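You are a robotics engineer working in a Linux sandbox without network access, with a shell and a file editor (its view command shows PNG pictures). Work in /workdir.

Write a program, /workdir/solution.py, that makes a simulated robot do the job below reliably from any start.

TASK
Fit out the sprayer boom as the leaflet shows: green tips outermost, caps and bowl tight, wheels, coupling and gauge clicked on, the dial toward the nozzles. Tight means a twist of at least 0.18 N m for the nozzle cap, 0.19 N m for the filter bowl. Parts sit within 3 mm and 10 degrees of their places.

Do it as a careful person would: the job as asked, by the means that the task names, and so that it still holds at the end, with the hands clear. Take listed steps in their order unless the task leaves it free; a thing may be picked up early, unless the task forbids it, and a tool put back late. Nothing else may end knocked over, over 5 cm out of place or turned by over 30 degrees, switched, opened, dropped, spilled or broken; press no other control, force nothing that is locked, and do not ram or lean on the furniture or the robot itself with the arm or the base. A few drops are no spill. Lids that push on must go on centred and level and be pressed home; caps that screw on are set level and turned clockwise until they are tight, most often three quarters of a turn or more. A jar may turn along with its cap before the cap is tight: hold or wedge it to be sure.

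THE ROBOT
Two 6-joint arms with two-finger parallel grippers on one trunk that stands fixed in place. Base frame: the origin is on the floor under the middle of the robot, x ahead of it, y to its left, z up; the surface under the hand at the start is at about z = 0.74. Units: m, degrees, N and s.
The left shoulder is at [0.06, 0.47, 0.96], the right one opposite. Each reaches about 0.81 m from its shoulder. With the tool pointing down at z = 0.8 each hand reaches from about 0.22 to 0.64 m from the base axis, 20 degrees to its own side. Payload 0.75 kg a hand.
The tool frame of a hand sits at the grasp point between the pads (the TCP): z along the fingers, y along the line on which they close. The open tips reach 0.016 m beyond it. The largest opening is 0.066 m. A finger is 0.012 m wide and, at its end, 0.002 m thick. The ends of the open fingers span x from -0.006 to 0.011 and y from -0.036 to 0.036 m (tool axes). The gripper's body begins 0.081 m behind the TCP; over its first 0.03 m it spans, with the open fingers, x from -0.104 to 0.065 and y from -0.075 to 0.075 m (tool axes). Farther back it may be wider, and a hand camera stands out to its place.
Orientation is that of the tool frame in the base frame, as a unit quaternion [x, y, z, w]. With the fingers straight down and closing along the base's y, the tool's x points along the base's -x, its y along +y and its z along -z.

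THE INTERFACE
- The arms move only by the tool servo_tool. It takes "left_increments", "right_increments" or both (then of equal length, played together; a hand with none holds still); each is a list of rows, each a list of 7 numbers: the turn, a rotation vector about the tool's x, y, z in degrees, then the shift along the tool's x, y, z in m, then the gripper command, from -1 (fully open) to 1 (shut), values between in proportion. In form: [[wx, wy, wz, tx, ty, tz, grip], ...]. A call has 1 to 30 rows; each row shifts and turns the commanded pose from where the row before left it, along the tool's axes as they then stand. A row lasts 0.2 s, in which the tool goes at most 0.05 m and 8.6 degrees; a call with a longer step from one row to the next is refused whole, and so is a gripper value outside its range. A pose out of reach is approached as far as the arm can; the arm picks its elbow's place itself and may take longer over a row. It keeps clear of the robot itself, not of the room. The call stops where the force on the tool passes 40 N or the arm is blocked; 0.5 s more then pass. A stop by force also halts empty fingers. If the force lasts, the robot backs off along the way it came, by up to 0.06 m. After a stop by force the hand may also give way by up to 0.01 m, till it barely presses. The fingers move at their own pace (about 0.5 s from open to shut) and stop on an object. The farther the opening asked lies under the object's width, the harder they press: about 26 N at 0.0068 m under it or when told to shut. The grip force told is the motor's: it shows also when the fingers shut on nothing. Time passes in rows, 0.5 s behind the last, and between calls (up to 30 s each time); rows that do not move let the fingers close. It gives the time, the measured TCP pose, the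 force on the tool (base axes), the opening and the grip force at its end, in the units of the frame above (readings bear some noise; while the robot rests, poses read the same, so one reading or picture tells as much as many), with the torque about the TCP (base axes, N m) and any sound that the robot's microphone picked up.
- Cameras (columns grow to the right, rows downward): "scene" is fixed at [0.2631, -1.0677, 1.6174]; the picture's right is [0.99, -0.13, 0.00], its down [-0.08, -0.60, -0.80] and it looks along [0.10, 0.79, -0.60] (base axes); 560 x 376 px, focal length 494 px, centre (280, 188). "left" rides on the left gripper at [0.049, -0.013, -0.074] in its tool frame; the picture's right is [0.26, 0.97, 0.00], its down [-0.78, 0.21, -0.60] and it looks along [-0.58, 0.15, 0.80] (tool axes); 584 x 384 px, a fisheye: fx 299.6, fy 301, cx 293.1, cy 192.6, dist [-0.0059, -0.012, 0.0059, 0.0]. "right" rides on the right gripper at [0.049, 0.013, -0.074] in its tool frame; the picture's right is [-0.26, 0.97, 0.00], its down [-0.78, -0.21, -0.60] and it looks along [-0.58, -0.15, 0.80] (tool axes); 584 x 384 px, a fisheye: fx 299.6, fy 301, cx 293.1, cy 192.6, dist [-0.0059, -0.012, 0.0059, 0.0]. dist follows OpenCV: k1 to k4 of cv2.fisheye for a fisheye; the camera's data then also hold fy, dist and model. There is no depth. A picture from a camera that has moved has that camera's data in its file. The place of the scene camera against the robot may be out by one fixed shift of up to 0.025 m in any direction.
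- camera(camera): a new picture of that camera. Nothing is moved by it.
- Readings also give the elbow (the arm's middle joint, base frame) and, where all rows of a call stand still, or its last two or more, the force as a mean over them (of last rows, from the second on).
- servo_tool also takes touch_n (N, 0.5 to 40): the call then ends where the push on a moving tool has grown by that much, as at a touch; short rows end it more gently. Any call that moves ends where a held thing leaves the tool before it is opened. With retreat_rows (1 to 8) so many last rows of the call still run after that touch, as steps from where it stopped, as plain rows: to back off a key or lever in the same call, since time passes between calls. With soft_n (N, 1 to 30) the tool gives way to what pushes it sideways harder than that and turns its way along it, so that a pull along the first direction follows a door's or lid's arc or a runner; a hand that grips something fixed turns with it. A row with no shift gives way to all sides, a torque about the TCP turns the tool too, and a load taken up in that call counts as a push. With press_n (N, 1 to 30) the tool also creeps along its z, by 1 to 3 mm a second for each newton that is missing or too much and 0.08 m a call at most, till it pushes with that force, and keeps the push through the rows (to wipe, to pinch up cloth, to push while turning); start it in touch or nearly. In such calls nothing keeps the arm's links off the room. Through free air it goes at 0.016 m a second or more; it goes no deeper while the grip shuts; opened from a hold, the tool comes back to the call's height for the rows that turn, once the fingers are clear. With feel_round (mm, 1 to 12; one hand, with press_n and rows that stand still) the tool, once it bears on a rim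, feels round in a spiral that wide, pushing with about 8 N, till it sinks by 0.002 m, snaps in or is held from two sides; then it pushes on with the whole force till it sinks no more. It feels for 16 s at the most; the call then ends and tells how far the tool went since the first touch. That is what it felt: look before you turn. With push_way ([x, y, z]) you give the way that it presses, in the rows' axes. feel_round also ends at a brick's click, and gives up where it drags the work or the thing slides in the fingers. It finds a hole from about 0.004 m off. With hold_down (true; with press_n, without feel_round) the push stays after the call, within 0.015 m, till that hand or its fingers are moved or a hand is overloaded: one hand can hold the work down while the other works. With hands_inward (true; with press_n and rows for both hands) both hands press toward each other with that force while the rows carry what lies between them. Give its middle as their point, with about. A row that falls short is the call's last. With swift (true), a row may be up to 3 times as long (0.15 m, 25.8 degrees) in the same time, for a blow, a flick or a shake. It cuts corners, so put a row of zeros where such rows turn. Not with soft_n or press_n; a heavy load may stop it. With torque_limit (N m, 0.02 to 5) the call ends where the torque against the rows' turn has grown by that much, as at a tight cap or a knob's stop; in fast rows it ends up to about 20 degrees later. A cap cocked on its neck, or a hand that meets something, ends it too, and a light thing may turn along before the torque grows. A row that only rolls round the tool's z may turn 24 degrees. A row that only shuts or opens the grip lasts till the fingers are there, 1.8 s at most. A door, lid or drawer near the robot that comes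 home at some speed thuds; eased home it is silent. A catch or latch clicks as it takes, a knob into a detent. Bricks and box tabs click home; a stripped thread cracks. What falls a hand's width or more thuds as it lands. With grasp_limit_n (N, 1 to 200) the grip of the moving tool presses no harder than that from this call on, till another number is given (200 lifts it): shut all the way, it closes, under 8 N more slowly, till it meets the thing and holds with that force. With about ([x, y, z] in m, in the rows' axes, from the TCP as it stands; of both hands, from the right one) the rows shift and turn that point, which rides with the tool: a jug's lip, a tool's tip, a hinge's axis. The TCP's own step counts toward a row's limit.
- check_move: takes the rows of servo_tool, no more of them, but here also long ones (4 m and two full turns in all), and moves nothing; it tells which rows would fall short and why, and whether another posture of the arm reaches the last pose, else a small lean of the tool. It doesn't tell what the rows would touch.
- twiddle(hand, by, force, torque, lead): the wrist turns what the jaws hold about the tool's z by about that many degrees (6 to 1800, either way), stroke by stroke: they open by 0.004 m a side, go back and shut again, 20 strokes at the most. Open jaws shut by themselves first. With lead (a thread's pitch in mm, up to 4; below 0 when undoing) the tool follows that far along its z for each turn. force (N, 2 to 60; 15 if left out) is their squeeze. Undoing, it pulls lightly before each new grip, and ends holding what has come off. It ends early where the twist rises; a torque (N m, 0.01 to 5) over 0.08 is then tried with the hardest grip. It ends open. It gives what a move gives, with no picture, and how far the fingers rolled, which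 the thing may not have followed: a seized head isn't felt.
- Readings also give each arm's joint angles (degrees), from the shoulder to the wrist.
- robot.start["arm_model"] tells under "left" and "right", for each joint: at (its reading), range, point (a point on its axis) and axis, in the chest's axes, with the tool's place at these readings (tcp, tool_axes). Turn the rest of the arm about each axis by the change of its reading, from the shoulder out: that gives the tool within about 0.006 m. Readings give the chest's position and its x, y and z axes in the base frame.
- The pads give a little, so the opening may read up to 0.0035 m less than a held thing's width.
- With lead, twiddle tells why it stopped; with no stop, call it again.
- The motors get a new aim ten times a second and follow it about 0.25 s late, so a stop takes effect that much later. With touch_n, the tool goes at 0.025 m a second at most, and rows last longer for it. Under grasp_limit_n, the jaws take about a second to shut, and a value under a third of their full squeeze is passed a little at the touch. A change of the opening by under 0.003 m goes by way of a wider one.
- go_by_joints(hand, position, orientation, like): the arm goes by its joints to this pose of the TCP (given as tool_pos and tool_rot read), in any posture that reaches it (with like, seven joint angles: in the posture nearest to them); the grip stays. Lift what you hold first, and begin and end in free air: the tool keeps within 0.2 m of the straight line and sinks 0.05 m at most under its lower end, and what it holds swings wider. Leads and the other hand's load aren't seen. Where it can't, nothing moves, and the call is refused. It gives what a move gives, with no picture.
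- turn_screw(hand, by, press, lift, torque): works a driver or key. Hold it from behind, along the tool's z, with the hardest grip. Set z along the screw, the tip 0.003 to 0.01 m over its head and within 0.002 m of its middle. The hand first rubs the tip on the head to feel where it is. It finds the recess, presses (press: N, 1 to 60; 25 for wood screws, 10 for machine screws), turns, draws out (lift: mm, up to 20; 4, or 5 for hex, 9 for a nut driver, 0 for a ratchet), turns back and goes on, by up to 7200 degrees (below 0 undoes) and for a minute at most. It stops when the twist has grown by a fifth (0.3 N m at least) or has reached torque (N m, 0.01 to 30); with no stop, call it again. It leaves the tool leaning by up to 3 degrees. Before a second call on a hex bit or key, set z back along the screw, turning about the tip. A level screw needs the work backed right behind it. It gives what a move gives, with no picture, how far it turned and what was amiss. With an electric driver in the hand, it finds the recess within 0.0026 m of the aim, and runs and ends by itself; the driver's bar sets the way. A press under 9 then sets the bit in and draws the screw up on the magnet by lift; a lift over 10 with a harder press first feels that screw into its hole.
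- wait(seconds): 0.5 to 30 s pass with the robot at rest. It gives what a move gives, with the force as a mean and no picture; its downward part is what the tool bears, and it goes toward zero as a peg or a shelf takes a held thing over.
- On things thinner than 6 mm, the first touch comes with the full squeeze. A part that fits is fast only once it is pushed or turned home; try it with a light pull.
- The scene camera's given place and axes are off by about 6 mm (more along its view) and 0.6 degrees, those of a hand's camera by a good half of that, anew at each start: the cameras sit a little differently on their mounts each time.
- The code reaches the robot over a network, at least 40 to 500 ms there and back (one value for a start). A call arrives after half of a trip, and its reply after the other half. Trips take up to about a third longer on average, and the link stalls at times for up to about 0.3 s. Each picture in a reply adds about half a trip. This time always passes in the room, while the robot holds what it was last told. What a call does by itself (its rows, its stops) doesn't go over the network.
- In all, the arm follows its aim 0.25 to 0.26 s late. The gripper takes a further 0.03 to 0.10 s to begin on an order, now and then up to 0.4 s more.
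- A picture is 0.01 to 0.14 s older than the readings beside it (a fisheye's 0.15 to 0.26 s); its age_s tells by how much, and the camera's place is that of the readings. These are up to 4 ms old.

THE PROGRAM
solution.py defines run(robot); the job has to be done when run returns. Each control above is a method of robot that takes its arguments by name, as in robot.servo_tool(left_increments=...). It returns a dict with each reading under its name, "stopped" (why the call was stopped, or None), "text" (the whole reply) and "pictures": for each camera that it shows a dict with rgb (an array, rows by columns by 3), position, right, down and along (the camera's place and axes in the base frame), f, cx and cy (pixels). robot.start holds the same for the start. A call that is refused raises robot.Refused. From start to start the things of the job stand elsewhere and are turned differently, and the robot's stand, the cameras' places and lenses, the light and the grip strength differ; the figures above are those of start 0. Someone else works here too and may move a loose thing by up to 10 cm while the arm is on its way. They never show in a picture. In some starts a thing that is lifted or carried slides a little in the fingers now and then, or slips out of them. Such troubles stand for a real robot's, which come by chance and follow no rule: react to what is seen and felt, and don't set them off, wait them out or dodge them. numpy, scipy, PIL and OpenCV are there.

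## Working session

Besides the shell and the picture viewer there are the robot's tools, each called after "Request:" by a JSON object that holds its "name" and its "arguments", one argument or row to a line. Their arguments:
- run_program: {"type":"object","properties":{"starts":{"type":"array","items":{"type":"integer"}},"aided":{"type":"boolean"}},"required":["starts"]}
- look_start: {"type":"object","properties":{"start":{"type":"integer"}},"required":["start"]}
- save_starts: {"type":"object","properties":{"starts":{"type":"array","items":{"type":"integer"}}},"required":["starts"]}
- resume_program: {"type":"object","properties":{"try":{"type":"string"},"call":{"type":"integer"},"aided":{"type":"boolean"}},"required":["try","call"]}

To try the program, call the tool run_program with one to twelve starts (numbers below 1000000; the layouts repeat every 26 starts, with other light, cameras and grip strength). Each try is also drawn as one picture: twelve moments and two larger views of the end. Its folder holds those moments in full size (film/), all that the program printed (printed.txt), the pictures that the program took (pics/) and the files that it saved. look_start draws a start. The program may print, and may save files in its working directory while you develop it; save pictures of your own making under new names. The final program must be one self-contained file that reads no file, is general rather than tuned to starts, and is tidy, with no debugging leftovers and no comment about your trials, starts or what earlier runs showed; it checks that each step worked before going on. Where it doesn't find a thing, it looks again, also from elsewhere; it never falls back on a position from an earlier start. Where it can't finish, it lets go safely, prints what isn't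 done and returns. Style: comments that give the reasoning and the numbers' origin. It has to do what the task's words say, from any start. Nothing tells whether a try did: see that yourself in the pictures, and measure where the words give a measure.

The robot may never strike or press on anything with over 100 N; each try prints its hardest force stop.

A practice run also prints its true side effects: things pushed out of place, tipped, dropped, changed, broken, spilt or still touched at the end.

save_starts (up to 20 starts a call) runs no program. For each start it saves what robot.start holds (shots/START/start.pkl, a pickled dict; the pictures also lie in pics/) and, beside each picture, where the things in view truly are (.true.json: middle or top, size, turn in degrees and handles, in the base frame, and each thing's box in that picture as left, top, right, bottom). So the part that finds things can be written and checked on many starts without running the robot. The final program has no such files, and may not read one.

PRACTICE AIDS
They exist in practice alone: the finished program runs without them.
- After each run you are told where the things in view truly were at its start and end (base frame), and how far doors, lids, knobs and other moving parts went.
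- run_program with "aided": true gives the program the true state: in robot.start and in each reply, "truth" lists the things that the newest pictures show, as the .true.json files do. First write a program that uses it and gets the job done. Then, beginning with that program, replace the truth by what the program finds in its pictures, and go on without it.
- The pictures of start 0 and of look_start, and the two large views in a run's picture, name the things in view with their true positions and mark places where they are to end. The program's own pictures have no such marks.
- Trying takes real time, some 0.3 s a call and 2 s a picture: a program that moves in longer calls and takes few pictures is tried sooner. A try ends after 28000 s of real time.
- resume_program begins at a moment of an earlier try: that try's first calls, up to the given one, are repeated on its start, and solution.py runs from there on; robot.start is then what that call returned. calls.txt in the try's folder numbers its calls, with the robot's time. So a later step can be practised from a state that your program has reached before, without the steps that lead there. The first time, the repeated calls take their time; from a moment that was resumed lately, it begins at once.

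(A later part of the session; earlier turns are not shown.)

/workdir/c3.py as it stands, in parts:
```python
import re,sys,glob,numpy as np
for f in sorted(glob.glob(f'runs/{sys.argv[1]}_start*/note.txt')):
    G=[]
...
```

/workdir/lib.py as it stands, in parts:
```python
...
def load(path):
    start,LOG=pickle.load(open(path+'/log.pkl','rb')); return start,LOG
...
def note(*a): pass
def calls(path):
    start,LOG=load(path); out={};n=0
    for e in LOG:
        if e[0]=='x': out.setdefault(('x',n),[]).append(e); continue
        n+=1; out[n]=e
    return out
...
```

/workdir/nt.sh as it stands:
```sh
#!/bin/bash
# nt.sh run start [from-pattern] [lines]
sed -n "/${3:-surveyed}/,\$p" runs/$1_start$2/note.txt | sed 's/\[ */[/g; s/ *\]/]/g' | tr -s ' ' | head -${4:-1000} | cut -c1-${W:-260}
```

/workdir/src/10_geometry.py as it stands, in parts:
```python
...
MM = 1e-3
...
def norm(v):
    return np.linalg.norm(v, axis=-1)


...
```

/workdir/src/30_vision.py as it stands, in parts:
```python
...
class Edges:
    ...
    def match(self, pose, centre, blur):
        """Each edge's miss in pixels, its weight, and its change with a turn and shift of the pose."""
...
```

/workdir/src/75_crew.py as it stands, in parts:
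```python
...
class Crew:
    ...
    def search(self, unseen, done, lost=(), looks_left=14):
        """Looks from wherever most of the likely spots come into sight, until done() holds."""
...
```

Request:
{"name": "run_program", "arguments": {
  "starts": [6,7,9,10,11],
  "aided": true
}}

```text
start 6: the program ran to its end; ended at 2460 s after 1155 calls; force stops 0; side effects: none; picture: runs/012_start6/film.png
truly, at the start (base frame, m): nozzle strainer middle [0.36, 0.236, 0.754], turned -30.0 degrees; green spray tip middle [0.337, 0.294, 0.751], turned -137.0 degrees; red spray tip middle [0.289, 0.35, 0.751], turned 56.0 degrees; nozzle strainer middle [0.3, -0.023, 0.754], turned -68.0 degrees; red spray tip middle [0.308, 0.188, 0.751], turned -117.0 degrees; nozzle strainer middle [0.577, -0.161, 0.754], turned -5.0 degrees; green spray tip middle [0.468, 0.128, 0.751], turned 178.0 degrees; filter screen middle [0.355, -0.319, 0.766], turned 143.0 degrees; nozzle cap middle [0.364, 0.178, 0.749], turned 128.0 degrees; nozzle cap middle [0.295, 0.069, 0.749], turned 118.0 degrees; nozzle cap middle [0.689, 0.213, 0.749], turned 100.0 degrees; nozzle cap middle [0.611, -0.044, 0.749], turned 132.0 degrees; filter bowl middle [0.33, -0.122, 0.77], turned 17.0 degrees; valve wheel middle [0.356, 0.085, 0.75], turned -103.0 degrees; valve wheel middle [0.437, -0.432, 0.75], turned -144.0 degrees; pressure gauge middle [0.414, -0.368, 0.778], turned 2.0 degrees
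truly, at the end (base frame, m): green spray tip middle [0.435, 0.071, 0.823], turned -25.0 degrees; nozzle strainer middle [0.435, -0.13, 0.802], turned -91.0 degrees; red spray tip middle [0.436, -0.03, 0.823], turned -73.0 degrees; red spray tip middle [0.329, 0.132, 0.748], turned -28.0 degrees; green spray tip middle [0.436, -0.23, 0.823], turned -160.0 degrees; nozzle cap middle [0.435, -0.03, 0.813], turned -34.0 degrees; nozzle cap middle [0.435, 0.07, 0.813], turned -129.0 degrees; nozzle cap middle [0.435, -0.23, 0.813], turned -84.0 degrees; nozzle cap middle [0.611, -0.044, 0.749], turned 132.0 degrees; filter bowl middle [0.519, -0.038, 0.821], turned 150.0 degrees; valve wheel middle [0.478, 0.02, 0.809], turned -34.0 degrees; valve wheel middle [0.478, -0.18, 0.809], turned 138.0 degrees; pressure gauge middle [0.519, -0.112, 0.829], turned -90.0 degrees; hose coupling middle [0.519, 0.085, 0.815], turned -103.0 degrees; gauge block middle [0.535, -0.44, 0.75], turned -90.0 degrees; tip block middle [0.45, 0.245, 0.747], turned -90.0 degrees
not done: ['red tip at -50 mm along the boom', 'cap at -50 mm along the boom'] tries [1, 1, 1, 1, 1, 3, 4, 2, 1, 2, 0, 1, 1, 1, 1, 1, 1, 1]

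start 7: the program ran to its end; ended at 1906 s after 939 calls; force stops 1, the hardest at 40 N; side effects: none; picture: runs/012_start7/film.png
truly, at the start (base frame, m): nozzle strainer middle [0.542, 0.273, 0.754], turned -115.0 degrees; green spray tip middle [0.551, 0.227, 0.751], turned 171.0 degrees; nozzle strainer middle [0.346, 0.393, 0.754], turned -125.0 degrees; red spray tip middle [0.541, 0.51, 0.751], turned 92.0 degrees; nozzle strainer middle [0.55, 0.159, 0.754], turned 144.0 degrees; red spray tip middle [0.322, 0.678, 0.751], turned -76.0 degrees; nozzle strainer middle [0.273, 0.587, 0.754], turned 56.0 degrees; green spray tip middle [0.664, 0.439, 0.751], turned 114.0 degrees; filter screen middle [0.602, 0.172, 0.766], turned -75.0 degrees; nozzle cap middle [0.288, 0.381, 0.749], turned -176.0 degrees; nozzle cap middle [0.266, 0.191, 0.749], turned 7.0 degrees; nozzle cap middle [0.6, 0.288, 0.749], turned 109.0 degrees; nozzle cap middle [0.275, 0.301, 0.749], turned -102.0 degrees; filter bowl middle [0.286, 0.07, 0.77], turned -178.0 degrees; valve wheel middle [0.614, -0.025, 0.75], turned 71.0 degrees; valve wheel middle [0.308, -0.085, 0.75], turned 149.0 degrees
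truly, at the end (base frame, m): nozzle cap middle [0.385, 0.02, 0.813], turned -128.0 degrees; nozzle cap middle [0.385, 0.32, 0.813], turned 46.0 degrees; nozzle cap middle [0.385, 0.22, 0.813], turned -116.0 degrees; nozzle cap middle [0.385, 0.12, 0.813], turned -90.0 degrees; filter bowl middle [0.469, 0.212, 0.819], turned -31.0 degrees; valve wheel middle [0.428, 0.07, 0.809], turned 75.0 degrees; valve wheel middle [0.428, 0.27, 0.809], turned -166.0 degrees; pressure gauge middle [0.469, 0.138, 0.829], turned -89.0 degrees; hose coupling middle [0.469, 0.335, 0.815], turned -84.0 degrees; tip block middle [0.4, 0.495, 0.747], turned -90.0 degrees; strainer block middle [0.485, 0.495, 0.748], turned -90.0 degrees
not done: [] tries [1, 1, 1, 1, 1, 1, 1, 2, 1, 1, 2, 1, 1, 1, 1, 1, 1, 1]

start 9: the program ran to its end; ended at 2269 s after 1077 calls; force stops 4, the hardest at 40 N; side effects: none; picture: runs/012_start9/film.png
truly, at the start (base frame, m): nozzle strainer middle [0.324, 0.459, 0.754], turned -106.0 degrees; green spray tip middle [0.609, 0.08, 0.751], turned -46.0 degrees; nozzle strainer middle [0.291, 0.302, 0.754], turned -82.0 degrees; red spray tip middle [0.37, 0.289, 0.751], turned 111.0 degrees; nozzle strainer middle [0.646, 0.186, 0.754], turned 160.0 degrees; red spray tip middle [0.394, 0.006, 0.761], turned 94.0 degrees; nozzle strainer middle [0.481, 0.479, 0.754], turned -123.0 degrees; green spray tip middle [0.352, 0.141, 0.751], turned -47.0 degrees; filter screen middle [0.357, -0.285, 0.766], turned 159.0 degrees; nozzle cap middle [0.587, 0.207, 0.749], turned 3.0 degrees; nozzle cap middle [0.301, 0.032, 0.749], turned 145.0 degrees; nozzle cap middle [0.649, 0.329, 0.749], turned 20.0 degrees; nozzle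 cap middle [0.331, 0.381, 0.749], turned 153.0 degrees; filter bowl middle [0.593, 0.004, 0.77], turned 83.0 degrees; valve wheel middle [0.506, -0.216, 0.75], turned 177.0 degrees; valve wheel middle [0.419, -0.355, 0.75], turned 124.0 degrees
truly, at the end (base frame, m): green spray tip middle [0.435, -0.13, 0.823], turned -19.0 degrees; red spray tip middle [0.435, -0.03, 0.823], turned 121.0 degrees; green spray tip middle [0.434, 0.17, 0.823], turned -45.0 degrees; filter screen middle [0.519, 0.062, 0.814], turned 122.0 degrees; nozzle cap middle [0.435, 0.07, 0.813], turned 127.0 degrees; nozzle cap middle [0.435, 0.17, 0.813], turned -55.0 degrees; nozzle cap middle [0.435, -0.03, 0.813], turned 133.0 degrees; nozzle cap middle [0.435, -0.13, 0.813], turned -84.0 degrees; filter bowl middle [0.593, 0.004, 0.77], turned 83.0 degrees; valve wheel middle [0.478, 0.12, 0.809], turned -120.0 degrees; valve wheel middle [0.478, -0.08, 0.809], turned 48.0 degrees; pressure gauge middle [0.338, -0.184, 0.778], turned 60.0 degrees; hose coupling middle [0.519, 0.185, 0.815], turned -164.0 degrees; tip block middle [0.45, 0.345, 0.747], turned -90.0 degrees; strainer block middle [0.535, 0.345, 0.748], turned -90.0 degrees; gauge block middle [0.535, -0.34, 0.75], turned -90.0 degrees
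not done: ['filter bowl at 42 mm along the boom', 'gauge at -32 mm along the boom'] tries [1, 1, 2, 1, 1, 1, 1, 3, 1, 1, 2, 1, 1, 4, 1, 1, 4, 1]

start 10: the program ran to its end; ended at 2517 s after 1040 calls; force stops 0; side effects: none; picture: runs/012_start10/film.png
truly, at the start (base frame, m): nozzle strainer middle [0.646, 0.219, 0.754], turned -39.0 degrees; green spray tip middle [0.359, -0.049, 0.751], turned -48.0 degrees; nozzle strainer middle [0.366, 0.277, 0.754], turned -58.0 degrees; red spray tip middle [0.6, 0.332, 0.751], turned -68.0 degrees; nozzle strainer middle [0.287, 0.025, 0.754], turned -14.0 degrees; red spray tip middle [0.403, -0.038, 0.761], turned -139.0 degrees; nozzle strainer middle [0.722, 0.182, 0.754], turned 99.0 degrees; green spray tip middle [0.289, 0.29, 0.751], turned -3.0 degrees; filter screen middle [0.545, -0.33, 0.766], turned -163.0 degrees; nozzle cap middle [0.314, 0.411, 0.749], turned 84.0 degrees; nozzle cap middle [0.6, -0.051, 0.749], turned 13.0 degrees; nozzle cap middle [0.319, 0.202, 0.749], turned 167.0 degrees; nozzle cap middle [0.398, 0.378, 0.749], turned 96.0 degrees; filter bowl middle [0.337, -0.269, 0.77], turned -113.0 degrees; valve wheel middle [0.601, -0.221, 0.75], turned 81.0 degrees; valve wheel middle [0.302, -0.048, 0.75], turned -97.0 degrees
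truly, at the end (base frame, m): green spray tip middle [0.435, -0.231, 0.823], turned -50.0 degrees; red spray tip middle [0.435, -0.131, 0.823], turned -84.0 degrees; red spray tip middle [0.435, -0.029, 0.823], turned -135.0 degrees; green spray tip middle [0.435, 0.07, 0.823], turned -58.0 degrees; nozzle cap middle [0.435, -0.23, 0.813], turned -31.0 degrees; nozzle cap middle [0.435, -0.13, 0.813], turned 90.0 degrees; nozzle cap middle [0.435, 0.07, 0.813], turned -91.0 degrees; nozzle cap middle [0.435, -0.03, 0.813], turned -83.0 degrees; filter bowl middle [0.519, -0.038, 0.819], turned -46.0 degrees; valve wheel middle [0.478, -0.18, 0.809], turned 84.0 degrees; valve wheel middle [0.478, 0.02, 0.809], turned -120.0 degrees; pressure gauge middle [0.519, -0.112, 0.829], turned -90.0 degrees; hose coupling middle [0.519, 0.085, 0.815], turned -29.0 degrees; gauge block middle [0.535, -0.44, 0.75], turned -90.0 degrees
not done: [] tries [1, 1, 1, 1, 1, 1, 1, 1, 1, 2, 3, 1, 1, 1, 1, 1, 1, 1]

start 11: the program ran to its end; ended at 1804 s after 783 calls; force stops 0; side effects: none; picture: runs/012_start11/film.png
truly, at the start (base frame, m): nozzle strainer middle [0.735, 0.28, 0.754], turned 133.0 degrees; green spray tip middle [0.613, 0.258, 0.751], turned 53.0 degrees; nozzle strainer middle [0.392, 0.253, 0.754], turned 3.0 degrees; red spray tip middle [0.399, -0.051, 0.761], turned 111.0 degrees; nozzle strainer middle [0.319, 0.015, 0.754], turned 1.0 degrees; red spray tip middle [0.264, 0.018, 0.751], turned -69.0 degrees; nozzle strainer middle [0.417, 0.441, 0.754], turned -72.0 degrees; green spray tip middle [0.473, 0.053, 0.761], turned -108.0 degrees; filter screen middle [0.314, -0.2, 0.766], turned -179.0 degrees; nozzle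 cap middle [0.373, 0.199, 0.749], turned 104.0 degrees; nozzle cap middle [0.301, 0.143, 0.749], turned -119.0 degrees; nozzle cap middle [0.334, -0.117, 0.749], turned -151.0 degrees; nozzle cap middle [0.332, 0.284, 0.749], turned 37.0 degrees; filter bowl middle [0.353, -0.33, 0.77], turned 113.0 degrees; valve wheel middle [0.39, -0.417, 0.75], turned 142.0 degrees; valve wheel middle [0.441, -0.508, 0.75], turned -55.0 degrees
truly, at the end (base frame, m): red spray tip middle [0.435, -0.13, 0.823], turned 121.0 degrees; red spray tip middle [0.435, -0.03, 0.823], turned -166.0 degrees; green spray tip middle [0.435, -0.23, 0.823], turned -100.0 degrees; nozzle cap middle [0.435, -0.23, 0.813], turned -70.0 degrees; nozzle cap middle [0.435, -0.13, 0.813], turned -73.0 degrees; nozzle cap middle [0.435, -0.03, 0.813], turned 8.0 degrees; nozzle cap middle [0.435, 0.07, 0.813], turned 81.0 degrees; filter bowl middle [0.519, -0.038, 0.82], turned -65.0 degrees; valve wheel middle [0.478, -0.18, 0.809], turned 121.0 degrees; valve wheel middle [0.478, 0.02, 0.809], turned -84.0 degrees; pressure gauge middle [0.519, -0.112, 0.829], turned -90.0 degrees; hose coupling middle [0.519, 0.085, 0.815], turned 145.0 degrees; gauge block middle [0.535, -0.44, 0.75], turned -90.0 degrees; tip block middle [0.45, 0.245, 0.747], turned -90.0 degrees
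not done: [] tries [1, 1, 2, 1, 1, 1, 1, 1, 1, 1, 1, 1, 1, 1, 1, 1, 1, 1]
```

```bash
cd /workdir
for s in 6 7 9 10 11; do echo == $s; W=150 ./nt.sh 012 $s | awk '/SEAT/{seat=$3" "$4" "$5" "$6} /TROUBLE|thud|pop|crack|out of reach|left the tool|force|real/{print seat" :: "$0}' | sed 's/; the commanded.*//; s/stopped in //' | cut -c1-150; done
```

```text
== 6
red tip at 50 :: [256] TROUBLE the red tip has slid too far in the fingers
red tip at 50 :: [274] TROUBLE the red tip is no longer where it was
red tip at -50 :: [312] TROUBLE the red tip is not in the hand as it should be
red tip at -50 :: [315] TROUBLE no hand gets at the red tip
red tip at -50 :: [315] TROUBLE no hand gets at the red tip
red tip at -50 :: [315] TROUBLE no hand gets at the red tip
green tip at -150 :: [353] TROUBLE the green tip has slid too far in the fingers
== 7
green tip at -150 :: [217] TROUBLE the green tip has slid too far in the fingers
cap at 150 mm :: [289] ! row 23 (left hand): the held thing left the tool
cap at 150 mm :: [328] ! row 30 (left hand): the held thing left the tool
cap at 50 mm :: [377] ! row 20 (left hand): the held thing left the tool
cap at 50 mm :: [385] ! row 23 (left hand): the held thing left the tool
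cap at -50 mm :: [586] ! left hand out of reach, approached as far as the arm can: row 1 (row 1: joint 6 at its end (1 is at the shoulder); short by 0
cap at -50 mm :: [586] TROUBLE the left arm was stopped on its way
cap at -150 mm :: [672] ! row 14 (left hand): the held thing left the tool
cap at -150 mm :: [680] ! row 14 (left hand): the held thing left the tool
cap at -150 mm :: [688] ! row 10 (left hand): the held thing left the tool
filter bowl at 42 :: [802] ! row 9 (left hand): the force on the tool passed its limit at 40 N (the readings are from after the stop)
filter bowl at 42 :: [809] ! row 21 (left hand): the held thing left the tool
== 9
strainer at -50 mm :: [100] TROUBLE the strainer is no longer where it was
green tip at -150 :: [243] TROUBLE the green tip has slid too far in the fingers
cap at -50 mm :: [734] ! row 10 (right hand): the force on the tool passed its limit at 40 N (the readings are from after the stop)
cap at -50 mm :: [743] ! row 13 (right hand): the force on the tool passed its limit at 40 N (the readings are from after the stop)
cap at -50 mm :: [759] ! row 13 (right hand): the force on the tool passed its limit at 40 N (the readings are from after the stop)
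cap at -150 mm :: [867] ! row 16 (right hand): the force on the tool passed its limit at 40 N (the readings are from after the stop)
== 10
cap at -50 mm :: [551] ! right hand out of reach, approached as far as the arm can: row 4 (row 4: joint 5 at its end (1 is at the shoulder); short by 
cap at -50 mm :: [551] TROUBLE the right arm was stopped on its way
cap at -50 mm :: [554] ! right hand out of reach, approached as far as the arm can: row 3 (row 3: joint 5 at its end (1 is at the shoulder); short by 
cap at -50 mm :: [554] TROUBLE in tidy_up the right arm was stopped on its way
cap at -50 mm :: [557] ! right hand out of reach, approached as far as the arm can: row 3 (row 3: joint 5 at its end (1 is at the shoulder); short by 
cap at -50 mm :: [557] TROUBLE in tidy_up the right arm was stopped on its way
cap at -50 mm :: [560] ! right hand out of reach, approached as far as the arm can: row 2 (row 2: joint 5 at its end (1 is at the shoulder); short by 
cap at -50 mm :: [560] TROUBLE in tidy_up the right arm was stopped on its way
cap at -50 mm :: [563] ! right hand out of reach, approached as far as the arm can: row 4 (row 4: joint 5 at its end (1 is at the shoulder); short by 
cap at -50 mm :: [563] TROUBLE in tidy_up the right arm was stopped on its way
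cap at -50 mm :: [658] TROUBLE the cap at -50 mm along the boom does not go on
cap at -150 mm :: [756] ! row 22 (right hand): the held thing left the tool
cap at -150 mm :: [764] ! row 17 (right hand): the held thing left the tool
== 11
strainer at -50 mm :: [100] ! left hand out of reach, approached as far as the arm can: row 21 (row 21: the arm is stretched; short by 0.011 m and 1.0
strainer at -50 mm :: [100] TROUBLE the left arm was stopped on its way
coupling at 165 mm :: [783] real 2142 cpu 239
```

```bash
cd /workdir && tw() { W=300 ./nt.sh 012 $1 "SEAT $2" | sed '1d; /SEAT/q' | grep -E "twist|wings|bowl T|torque|shut" | sed -E 's/^\[[0-9]*\] //; s/twist ([0-9.]*) ([0-9]*) sum ([-0-9]*) T \[[^ ]* [^ ]* ([-0-9.]*)\].* w ([0-9.]*) foot.*/L\1 s\3 T\4 w\5/; s/.*(z\[[0-9]*)\. .* yaw ([-0-9]*)/\1 y\2 |/; s/! stopped in row ([0-9]*).*/STOP/; s/shut [0-9.]* ([0-9.]*).*/grip \1/' | tr '\n' ' '; echo; }; for s in 7 11; do echo == $s; tw $s "cap at 150"; tw $s "cap at 50"; tw $s "cap at -150"; tw $s "filter bowl"; done; echo == 6; tw 6 "filter bowl";  W=300 ./nt.sh 012 7 | grep torque | head -2
```

```text
== 7
grip 20.5 L0.12 s108 T0.09 w30.2 z[48 y65 | STOP L0.12 s209 T-0.19 w29.5 z[48 y65 | L0.12 s311 T-0.11 w0.0 z[48 y64 | STOP L0.12 s375 T0.01 w24.3 z[48 y64 | STOP L0.12 s441 T-0.05 w25.3 z[48 y64 | STOP L0.2 s459 T-0.33 w29.5 z[48 y64 | STOP L0.3 s539 T-0.1 w29.5 z[48 y64 | L0.45 s657 T-0.1 w0.0 z[48 y64 | 
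grip 20.6 L0.3 s82 T0.16 w29.5 z[48 y49 | STOP L0.3 s193 T-0.01 w29.5 z[48 y49 | L0.3 s288 T-0.05 w0.0 z[48 y48 | L0.3 s386 T-0.06 w0.0 z[48 y48 | STOP L0.3 s459 T0.07 w25.5 z[48 y48 | STOP L0.3 s530 T0.06 w24.8 
grip 20.8 L0.12 s90 T0.04 w29.3 z[48 y54 | STOP L0.12 s98 T-0.09 w29.3 z[48 y54 | STOP L0.12 s138 T-0.06 w30.2 z[48 y54 | STOP L0.2 s211 T-0.13 w29.5 z[48 y54 | STOP L0.3 s300 T0.15 w30.2 z[48 y53 | L0.45 s378 T-0.03 w0.0 z[48 y53 | L0.7 s458 T-0.04 w0.0 z[48 y53 | L1.0 s529 T-0.04 w0.0 z[48 y53 | 
grip 21.3 STOP L0.12 s114 T-0.04 w41.0 L0.12 s294 T0.09 w40.8 L0.12 s474 T0.06 w40.8 STOP L0.12 s483 T-0.04 w40.8 STOP L0.12 s569 T-0.06 w42.0 L0.2 s749 T0.04 w41.0 STOP L0.3 s843 T-0.06 w40.8 z[50 y-132 | L0.45 s1023 T0.09 w41.0 z[49 y55 | L0.7 s1164 T-0.05 w30.0 z[48 y-32 | L1.0 s1235 T-0.07 w0.0 z[48 y-31 | 
== 11
grip 21.3 L0.12 s142 T0.1 w29.6 z[48 y-33 | STOP L0.12 s154 T-0.07 w29.6 z[48 y-33 | STOP L0.12 s154 T-0.06 w30.0 z[48 y-33 | STOP L0.2 s244 T-0.06 w30.0 z[48 y-34 | STOP L0.3 s336 T-0.1 w30.0 z[48 y-34 | STOP L0.45 s430 T0.06 w30.4 z[48 y-34 | 
grip 21.1 L0.3 s119 T0.08 w29.3 z[48 y54 | STOP L0.3 s205 T-0.31 w29.3 z[48 y54 | STOP L0.3 s226 T-0.3 w29.6 
grip 21.0 grip 21.0 L0.12 s180 T0.1 w29.6 z[48 y-30 | STOP L0.12 s210 T-0.31 w29.6 z[48 y-30 | STOP L0.12 s273 T0.13 w29.6 z[48 y-31 | STOP L0.2 s275 T-0.28 w30.0 z[48 y-30 | STOP L0.3 s347 T-0.04 w28.9 z[48 y-31 | STOP L0.45 s437 T-0.13 w30.0 z[48 y-31 | STOP L0.7 s529 T0.08 w30.4 z[48 y-31 | STOP L1.0 s622 T0.15 w30.4 z[48 y-31 | 
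grip 21.2 STOP L0.12 s18 T-0.09 w41.0 L0.12 s126 T0.1 w41.7 L0.12 s234 T0.1 w41.3 STOP L0.12 s240 T-0.12 w41.3 STOP L0.12 s298 T-0.09 w41.0 L0.2 s402 T0.12 w41.0 L0.3 s506 T0.11 w41.7 L0.45 s614 T0.09 w41.0 L0.7 s722 T0.11 w42.1 L1.0 s830 T0.1 w41.7 z[50 y-62 | 
== 6
grip 30.2 L0.12 s55 T0.1 w40.7 STOP L0.12 s56 T-0.06 w41.8 STOP L0.12 s132 T-0.1 w41.8 L0.2 s236 T0.12 w41.0 L0.3 s340 T0.13 w41.8 L0.45 s447 T0.09 w41.0 L0.7 s551 T0.11 w41.8 L1.0 s659 T0.1 w41.0 
[280] ! stopped in row 23 (left hand): the torque grew by the amount asked; the commanded pose is now the measured one
[297] ! stopped in row 5 (left hand): the torque grew by the amount asked; the commanded pose is now the measured one
```

```bash
cd /workdir && export OMP_NUM_THREADS=1 && cat > c5.py <<'E'
from lib import *
import re
run=sys.argv[1]
for s in sys.argv[2:]:
    path=f'runs/{run}_start{s}'; C=calls(path); L=open(path+'/note.txt').read().split('\n'); N=max(k for k in C if isinstance(k,int))
    bx,by=[float(x) for x in re.search(r'surveyed \S+ \[\s*(\S+)\s+([-0-9.]+)',' '.join(L)).groups()]
    def tr(n,name,p,d=1):
        for m in range(n,n+d*7,d):
            if m in C and C[m][0]=='camera':
                for t in C[m][2].get('truth',[]):
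                    if name in t['name'] and norm(np.array(t['centre'][:2])-p)<.03: return t
                return None
    for l in L:
        m=re.match(r'\[(\d+)\] SEAT (cap|filter bowl) at (-?\d+)',l)
        if m: name=m[2]; p=np.array([bx+(-.037 if name=='cap' else .047),by+int(m[3])*MM]); last=None; ls=0; print('\n',s,name[-4:],m[3],end=': ')
        m=re.match(r'\[(\d+)\]\s+pick (cap|filter bowl).*direct.*pitch (\S+)',l)
        if m: print('p'+m[3][:-2],end=' ')
        m=re.match(r'\[(\d+)\]\s+twist (\S+) (\d+) sum (\S+) T \[\S+ \S+ (\S+)\].* w (\S+)',l)
        if m:
            n=int(m[1]); last=last or tr(n,name,p,-1) or tr(n-7,name,p,-1); t=tr(n,name,p); st=C[n][2]['stopped'] or ''
            print('L%s%s %d/%s T%s%s |'%(m[2][1:],'S' if 'torque' in st else 'X' if st else '',int(m[4])-ls,'%d'%((last['yaw']-t['yaw']+90)%360-90) if t and last else '?',m[5].replace('0.','.'),'' if 28.5<float(m[6])<31 or name!='cap' else ' w'+m[6]),end=' '); last=t; ls=int(m[4])
E
python3 c5.py 012 6 7 9 10 11 | grep cap
```

```text
 6 cap 150: p6 L.12S 21/22 T-.01 | L.12S 170/166 T-.12 | L.2S 23/3 T-.12 | L.3S 70/1 T-.08 w27.0 | L.45S 95/3 T.11 | 
 6 cap 50: p18 L.3 39/38 T.09 | L.3 85/85 T.07 | L.3 -1/-3 T.0 | L.3 0/-3 T.08 | L.3 4/3 T.09 | L.3 2/1 T.09 | L.3 0/-3 T.0 | L.3 0/-1 T.0 | L.3 4/2 T.06 | L.3 2/0 T.09 | L.3 0/-4 T.11 | L.3 6/3 T.06 | L.3 0/-4 T-.1 | L.3 3/2 T.06 | L.3 2/-2 T.07 | L.3 4/3 T.08 | L.3 2/0 T.08 | L.3 7/7 T.08 | L.3 0/-2 T.06 | L.3 -1/-1 T.06 | L.3 0/-4 T.04 | L.3 3/4 T.08 | L.3 2/1 T.1 | L.3 0/-2 T-.09 | L.3 0/-1 T-.05 | L.3 0/-1 T.06 | L.3 6/5 T.07 | L.3 0/-1 T-.03 | L.3 0/-1 T.05 | L.3 0/-1 T.07 | L.3 0/-4 T.09 | L.3 6/5 T.07 | L.3 0/-3 T-.08 | L.3 0/-1 T-.01 | L.3 6/6 T.04 | L.3 0/-1 T.06 | L.3 0/0 T.0 | L.3 0/-1 T-.03 | L.3 -1/-3 T.0 | L.3 0/0 T.01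 | 
 6 cap 50: L.3S 265/70 T-.03 | L.3S 58/9 T.08 | 
 6 cap -150: p0 L.12 180/178 T.07 | L.12S 70/19 T-.22 | L.12S 54/14 T.25 | L.2S 66/0 T.08 w25.1 | L.3S 84/0 T.21 | L.45S 86/0 T.52 | L.7S 92/0 T.33 | L.0S 85/0 T-.23 | 
 7 cap 150: p0 L.12 108/108 T.09 | L.12S 101/90 T-.19 | L.12X 102/3 T-.11 w0.0 | L.12S 64/0 T.01 w24.3 | L.12S 66/1 T-.05 w25.3 | L.2S 18/-1 T-.33 | L.3S 80/1 T-.1 | L.45X 118/1 T-.1 w0.0 | 
 7 cap 50: p6 L.3 82/83 T.16 | L.3S 111/107 T-.01 | L.3X 95/1 T-.05 w0.0 | L.3X 98/-1 T-.06 w0.0 | L.3S 73/1 T.07 w25.5 | L.3S 71/0 T.06 w24.8 | 
 7 cap -50: p6 L.3 126/127 T.11 | L.3 0/0 T-.08 | L.3 0/0 T-.04 | L.3 0/1 T.01 | L.3 0/2 T-.01 | L.3 0/0 T-.04 | L.3 -1/0 T-.09 | L.3 0/0 T-.01 | L.3 0/1 T-.08 | L.3 0/1 T.1 | L.3 0/1 T.05 | L.3 0/0 T.02 | L.3 0/2 T.02 | L.3 0/0 T.0 | L.3 0/1 T.04 | L.3 0/1 T.03 | L.3 0/0 T.02 | L.3 0/1 T.07 | L.3 0/0 T.03 | L.3 0/0 T.03 | L.3 0/1 T-.07 | L.3 0/0 T-.04 | 
 7 cap -50: L.3S 215/61 T.0 | L.3S 84/1 T.3 | 
 7 cap -150: p-6 L.12 90/91 T.04 | L.12S 8/8 T-.09 | L.12S 40/38 T-.06 | L.2S 73/53 T-.13 | L.3S 89/2 T.15 | L.45X 78/0 T-.03 w0.0 | L.7X 80/-1 T-.04 w0.0 | L.0X 71/0 T-.04 w0.0 | 
 9 cap 150: p0 L.12S 47/46 T-.09 | L.12S 10/11 T-.06 | L.2S 40/38 T-.08 | L.3S 143/121 T-.25 | L.45S 21/1 T-.15 | 
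 9 cap 50: p6 L.3 142/142 T.08 | L.3S 65/47 T-.08 | L.3S 18/0 T-.08 | 
 9 cap -50: p18 L.3 55/54 T.09 | L.3 46/46 T.06 | L.3 -1/-2 T.06 | L.3 0/-2 T.04 | L.3 6/6 T.08 | L.3 2/1 T.11 | L.3 0/-1 T.0 | L.3 1/-1 T.07 | L.3S 0/0 T.04 | L.3 0/0 T-.07 | L.3 0/-1 T.01 | L.3 4/3 T.1 | L.3 0/-2 T.06 | L.3 0/-2 T.09 | L.3 0/-2 T-.04 | L.3 6/6 T.09 | L.3 0/-1 T-.03 | L.3 0/-1 T-.07 | L.3 -1/0 T-.01 | L.3 1/0 T.04 | L.3 1/0 T.09 | L.3 0/-3 T.08 | L.3 7/4 T.06 | L.3 -1/-1 T.03 | L.3 0/-3 T.05 | L.3 0/-1 T.0 | L.3 6/5 T.04 | L.3 0/0 T.02 | L.3 0/-2 T-.08 | L.3 0/-2 T.03 | L.3 -1/-1 T-.07 | L.3 1/-1 T.02 | L.3 6/6 T.08 | L.3 2/2 T.07 | L.3 0/-1 T.01 | L.3 0/0 T-.07 | L.3 0/0 T.09 | L.3 0/-1 T.0 | L.3 2/2 T.04 | L.3 0/0 T-.04 | 
 9 cap -50: L.3S 228/85 T-.29 | L.3X 73/4 T-.17 | L.3X 78/1 T-.15 | L.3S 2/0 T-.36 | L.3X 80/0 T-.28 | L.3S 2/0 T-.37 | L.3S 3/0 T-.2 | 
 9 cap -150: p12 L.12 180/179 T.06 | L.12S 2/2 T-.09 | L.12S 2/1 T-.1 | L.2S 7/7 T-.1 | L.3S 95/4 T.03 w32.2 | L.45S 27/0 T-.11 | L.7X 85/1 T.04 w26.3 | L.0S 96/4 T.53 | 
 10 cap 150: p0 L.12 94/94 T.13 | L.12 79/80 T.11 | L.12S 72/18 T-.15 w27.8 | L.12S 33/0 T.07 | L.2S 70/2 T-.23 | L.3S 60/0 T-.17 w25.2 | L.45S 61/0 T.06 w25.5 | 
 10 cap 50: p24 L.3 44/42 T.09 | L.3 46/47 T.08 | L.3S 95/99 T-.16 | L.3 80/3 T.36 | L.3 78/0 T.4 | L.3 71/1 T.31 | L.3 72/0 T.16 | L.3S 20/0 T-.19 | L.3 76/0 T.24 | L.3S 52/0 T-.15 | L.3 76/0 T.24 | 
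 10 cap 50: L.3S 765/11 T.46 | 
 10 cap -50: p-30 L.3 96/95 T.13 | L.3 0/0 T-.03 w0.0 | L.3 0/0 T-.05 w0.0 | L.3 0/0 T.05 w0.0 | L.3 0/0 T-.03 w0.0 | 
 10 cap -50: p0 
 10 cap -50: L.3S 91/92 T-.06 | L.3S 86/4 T.29 | 
 10 cap -150: p0 L.12 180/177 T.04 | L.12S 8/9 T-.21 | L.12S 24/2 T-.23 | L.2S 92/3 T-.2 | L.3S 66/0 T.12 w24.4 | L.45S 67/0 T.17 w24.4 | L.7X 96/1 T-.04 w0.0 | L.0X 86/0 T-.08 w0.0 | 
 11 cap 150: p6 L.12 142/142 T.1 | L.12S 12/12 T-.07 | L.12S 0/0 T-.06 | L.2S 90/37 T-.06 | L.3S 92/2 T-.1 | L.45S 94/0 T.06 | 
 11 cap 50: p12 L.3 119/120 T.08 | L.3S 86/67 T-.31 | L.3S 21/2 T-.3 | 
 11 cap -50: p24 L.3 180/178 T.11 | L.3S 168/153 T-.06 | L.3S 44/6 T.31 | 
 11 cap -150: p6 L.12 180/179 T.1 | L.12S 30/8 T-.31 | L.12S 63/2 T.13 | L.2S 2/0 T-.28 | L.3S 72/3 T-.04 | L.45S 90/1 T-.13 | L.7S 92/1 T.08 | L.0S 93/2 T.15 | 
```

```bash
cd /workdir && cat > rng.sh <<'E'
#!/bin/bash
# rng.sh run start from to [regex]  -> notes between call numbers
awk -v a=$3 -v b=$4 -F'[][]' '$2>=a && $2<=b' runs/$1_start$2/note.txt | sed -E 's/\[ */[/g; s/ *\]/]/g; s/; the commanded.*//; s/([0-9]{2}\.[0-9]|[1-9]\.[0-9])[0-9]/\1/g' | tr -s ' ' | grep -E "${5:-.}" | cut -c1-${W:-170}
E
chmod +x rng.sh; ./rng.sh 012 10 500 551 "pick|boom|twist|wings|!|held" | head -24; echo; ./rng.sh 012 7 555 587 "boom|settle|!" | tail -8; echo;  ./rng.sh 012 11 97 104 "pick|!|TROUBLE"; python3 - <<'E'
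from lib import *
for s,h,ns in ((10,'right',range(512,552,3)),(7,'left',range(420,587,24)),(11,'left',range(99,101))):
    C=calls(f'runs/012_start{s}')
    print([(n,np.round(C[n][2][h+'_joint angles']).astype(int).tolist()) for n in ns if C[n][0]=='servo_tool'])
print(load('runs/012_start7')[0]['arm_model']['left']['range'])
E
```

```text
[503] twist 0.3 49 sum 96 T [-0.28, -0.17, 0.13] F [-2.9, -2.4, 8.2] w 29.3 foot [-1.0 -0.12 1.5]
[506] boom 0.61 638 [0.69 -0.12 -0.1] [0.41 0.11 -0.06]
[506] wings True 7 TRUE [0.3 6.1 -3.] z[48. 77.] tilt 0 yaw 58
[513] twist 0.3 1 sum 96 T [0.07, -0.12, -0.03] F [-7.4, -6.9, 4.2] w 0.0 foot [-23.1 -20.8 8.7]
[516] boom 0.61 396 [-0.37 -0.31 0.1] [-0.01 0.07 -0.11]
[516] wings True 6 TRUE [0.3 6.1 -3.] z[48. 77.] tilt 0 yaw 58
[523] twist 0.3 1 sum 96 T [0.06, -0.19, -0.05] F [-0.4, -0.1, 7.9] w 0.0 foot [-24.1 -22.6 8.0]
[526] boom 0.62 409 [0.18 0.21 -0.08] [-0.01 0.07 -0.02]
[526] wings True 6 TRUE [0.3 6.1 -3.] z[48. 77.] tilt 0 yaw 58
[533] twist 0.3 1 sum 96 T [0.01, -0.15, 0.05] F [4.5, 4.3, 10.1] w 0.0 foot [-23.5 -21.0 8.4]
[536] boom 0.63 424 [-0.38 -0.52 -0.01] [0.03 -0.02 -0.]
[536] wings True 6 TRUE [0.3 6.1 -3.] z[48. 77.] tilt 0 yaw 58
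[543] twist 0.3 1 sum 96 T [0.02, -0.03, -0.03] F [-6.6, -6.1, 1.2] w 0.0 foot [-23.1 -21.6 9.7]
[546] boom 0.64 446 [-0.05 0.43 -0.03] [0.03 -0.08 -0.03]
[546] wings True 6 TRUE [0.3 6.1 -3.] z[48. 77.] tilt 0 yaw 58
[551] ! right hand out of reach, approached as far as the arm can: row 4 (row 4: joint 5 at its end (1 is at the shoulder); short by 0.004 m and 1.0 degrees)

[564] settle [1.7 0.61 -0.67]
[569] boom 0.63 423 [-0.14 -0.23 0.04] [0.03 0.02 0.02]
[571] settle [1.8 0.18 -1.4]
[576] boom 0.64 430 [-0.23 0.24 0.08] [-0.03 -0.01 -0.03]
[578] settle [1.9 0.63 -2.3]
[579] settle [0.68 -0.25 0.67]
[584] boom 0.64 411 [0.26 -0.12 -0.33] [0.01 -0.01 0.]
[586] ! left hand out of reach, approached as far as the arm can: row 1 (row 1: joint 6 at its end (1 is at the shoulder); short by 0.012 m and 1.0 degrees)

[100] ! left hand out of reach, approached as far as the arm can: row 21 (row 21: the arm is stretched; short by 0.011 m and 1.0 degrees)
[100] TROUBLE the left arm was stopped on its way
[(512, [41, 67, 0, 26, 4, 122, -9]), (515, [41, 69, 0, 26, 4, 122, -9]), (518, [41, 68, 0, 20, 4, 125, -9]), (521, [41, 68, 0, 23, 4, 124, -9]), (524, [41, 68, 0, 26, 4, 123, -9]), (527, [41, 69, 0, 23, 4, 124, -9]), (530, [41, 69, 0, 24, 4, 123, -9]), (533, [41, 69, 0, 24, 4, 124, -9]), (539, [41, 69, 0, 23, 4, 124, -9]), (542, [41, 69, 0, 24, 3, 123, -9]), (545, [41, 69, 0, 24, 3, 124, -9]), (548, [41, 69, 0, 23, 4, 123, -9]), (551, [41, 68, 0, 26, 3, 125, -10])]
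[(468, [48, 36, 0, 81, -2, 66, -175]), (492, [48, 37, 0, 81, -2, 66, -175]), (516, [48, 36, 0, 81, -2, 66, -175]), (564, [48, 37, 0, 81, -1, 66, -176])]
[(100, [40, 67, 0, 14, 1, 73, -1])]
[[-175.0, 175.0], [-104.0, 70.0], [0.0, 0.0], [2.0, 178.0], [-175.0, 175.0], [-105.0, 126.0], [-175.0, 175.0]]
```

```bash
cd /workdir && ls && wc src/* && cat build.sh && cat exp/rec.py && cat exp/e5.py && cat edit.py && cat nt.sh rng.sh
```

```text
__pycache__
a1.py
a2.py
a3.py
a4.py
a5.py
a6.py
a7.py
a8.py
b1.py
b10.py
b11.py
b12.py
b13.py
b14.py
b15.py
b16.py
b17.py
b18.py
b19.py
b2.py
b20.py
b3.py
b4.py
b5.py
b6.py
b7.py
b8.py
b9.py
boomfit.pkl
build.sh
c1.py
c2.py
c3.py
c4.py
c5.py
dims.py
edit.py
exp
kin.py
lib.py
mont.py
note.txt
nt.sh
o1.txt
o2.txt
pdims.py
pics
r1.pkl
r2.pkl
rng.sh
runs
shots
solution.py
src
start0
up.py
v
  223  1128  8708 src/10_geometry.py
   78   615  4075 src/20_models.py
   84   697  4659 src/25_parts.py
  162   997  8132 src/30_vision.py
  234  1459 11735 src/40_arm.py
   91   658  5189 src/50_boom.py
  263  1770 14677 src/60_bench.py
  237  1660 12643 src/70_plan.py
  172  1180  9948 src/75_crew.py
  404  2283 20197 src/80_job.py
 1948 12447 99963 total
#!/bin/bash
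# build.sh exp/eN.py -> dev build; build.sh final -> clean build
cd /workdir
if [ "$1" = final ]; then cat src/*.py | grep -v '#D$' > solution.py; else cat src/*.py exp/rec.py $1 > solution.py; fi
python3 -m py_compile solution.py && wc -l solution.py
import pickle, time, traceback
LOG=[]
np.set_printoptions(suppress=True,linewidth=220,precision=2)
OUT=open('note.txt','w')
def note(*a): print('[%d]'%sum(1 for x in LOG if x[0]!='x'),*[str(round(x,2) if isinstance(x,float) else x).replace('np.float64','').replace('np.float32','') for x in a],file=OUT,flush=True)
class Rec:
    def __init__(s,robot): s._r=robot; s.start=robot.start; s.Refused=robot.Refused
    def __getattr__(s,n):
        def f(**k):
            r=getattr(s._r,n)(**k); c=dict(r)
            c['pictures']={c_:dict(p,rgb=cv2.imencode('.jpg',np.asarray(p['rgb']),[1,97,cv2.IMWRITE_JPEG_SAMPLING_FACTOR,cv2.IMWRITE_JPEG_SAMPLING_FACTOR_444])[1]) for c_,p in r.get('pictures',{}).items()}
            LOG.append((n,k,c))
            ex=[l for l in r['text'].split('\n') if not l.startswith(('left_','right_','chest','time_s','taken','stops so far','left joints allow','right joints allow'))]
            if ex: note('   !',' | '.join(ex)[:330])
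            return r
        return f
def run(robot):
    t=time.time()
    try: main(Rec(robot))
    except Exception: note(traceback.format_exc()); print(traceback.format_exc()[-500:])
    finally:
        note('real',round(time.time()-t),'cpu',round(time.process_time())); pickle.dump((robot.start,LOG),open('log.pkl','wb'))
def keep(view,thing): LOG.append(('x',view.pose,[(thing.kind.name,thing.pose)],view.angles))
def true(p):
    T=[e for e in LOG if e[0]=='camera'][-1][2].get('truth')
    if not T: return ''
    t=min(T,key=lambda t:norm(t['centre']-p))
    return 'TRUE %s z%s tilt %d yaw %d'%(np.round((t['centre']-p)/MM,1),np.round((np.array(t['foot_top_z'])-TABLE_Z)/MM),t['tilt'],t['yaw']) if norm(t['centre']-p)<.03 else 'TRUE none'
def main(robot):
    job=Job(robot); job.survey(); note('surveyed',time.process_time(),job.boom.pose[:2,3],[(t.kind.name,(apply(inv(job.boom.pose),t.centre)[:2]/MM).round()) for t in job.bench.things if not t.kind.grips])
    Job.TRIES=4; plain=Job.screw
    def screw(self,seat,end):
        if seat not in (SEATS[8],SEATS[11],SEATS[13]): return plain(self,seat,end)
        self.TORQUES=(0.12,0.12); ok=plain(self,seat,end); del self.TORQUES
        for t in (0.2,0.3,0.45)+((0.7,1.0) if seat is not SEATS[8] else ()): self.twist(seat,self.regrip(seat),t)
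        self.regrip(seat); return True
    Job.screw=screw
    job.fit_out(); job.park(job.away[0]); print('not done:',[s.name for s in SEATS if s not in job.done],'tries',list(job.tries.values()))
def sub(f,a,b):
    s=open(f).read(); assert s.count(a)==1,(f,a,s.count(a)); open(f,'w').write(s.replace(a,b))
def span(f,a,b,new):
    "replace from a up to (not including) b; b None = end"
    s=open(f).read(); assert s.count(a)==1,(f,a,s.count(a)); i=s.index(a); j=s.index(b,i+1) if b else len(s); open(f,'w').write(s[:i]+new+s[j:])
import glob
G,M,P,V,A,B,BE=[glob.glob('/workdir/src/%d*'%n)[0] for n in(10,20,25,30,40,50,60)]
PL,J='/workdir/src/70_plan.py','/workdir/src/80_job.py'

C='/workdir/src/75_crew.py'
#!/bin/bash
# nt.sh run start [from-pattern] [lines]
sed -n "/${3:-surveyed}/,\$p" runs/$1_start$2/note.txt | sed 's/\[ */[/g; s/ *\]/]/g' | tr -s ' ' | head -${4:-1000} | cut -c1-${W:-260}
#!/bin/bash
# rng.sh run start from to [regex]  -> notes between call numbers
awk -v a=$3 -v b=$4 -F'[][]' '$2>=a && $2<=b' runs/$1_start$2/note.txt | sed -E 's/\[ */[/g; s/ *\]/]/g; s/; the commanded.*//; s/([0-9]{2}\.[0-9]|[1-9]\.[0-9])[0-9]/\1/g' | tr -s ' ' | grep -E "${5:-.}" | cut -c1-${W:-170}
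```

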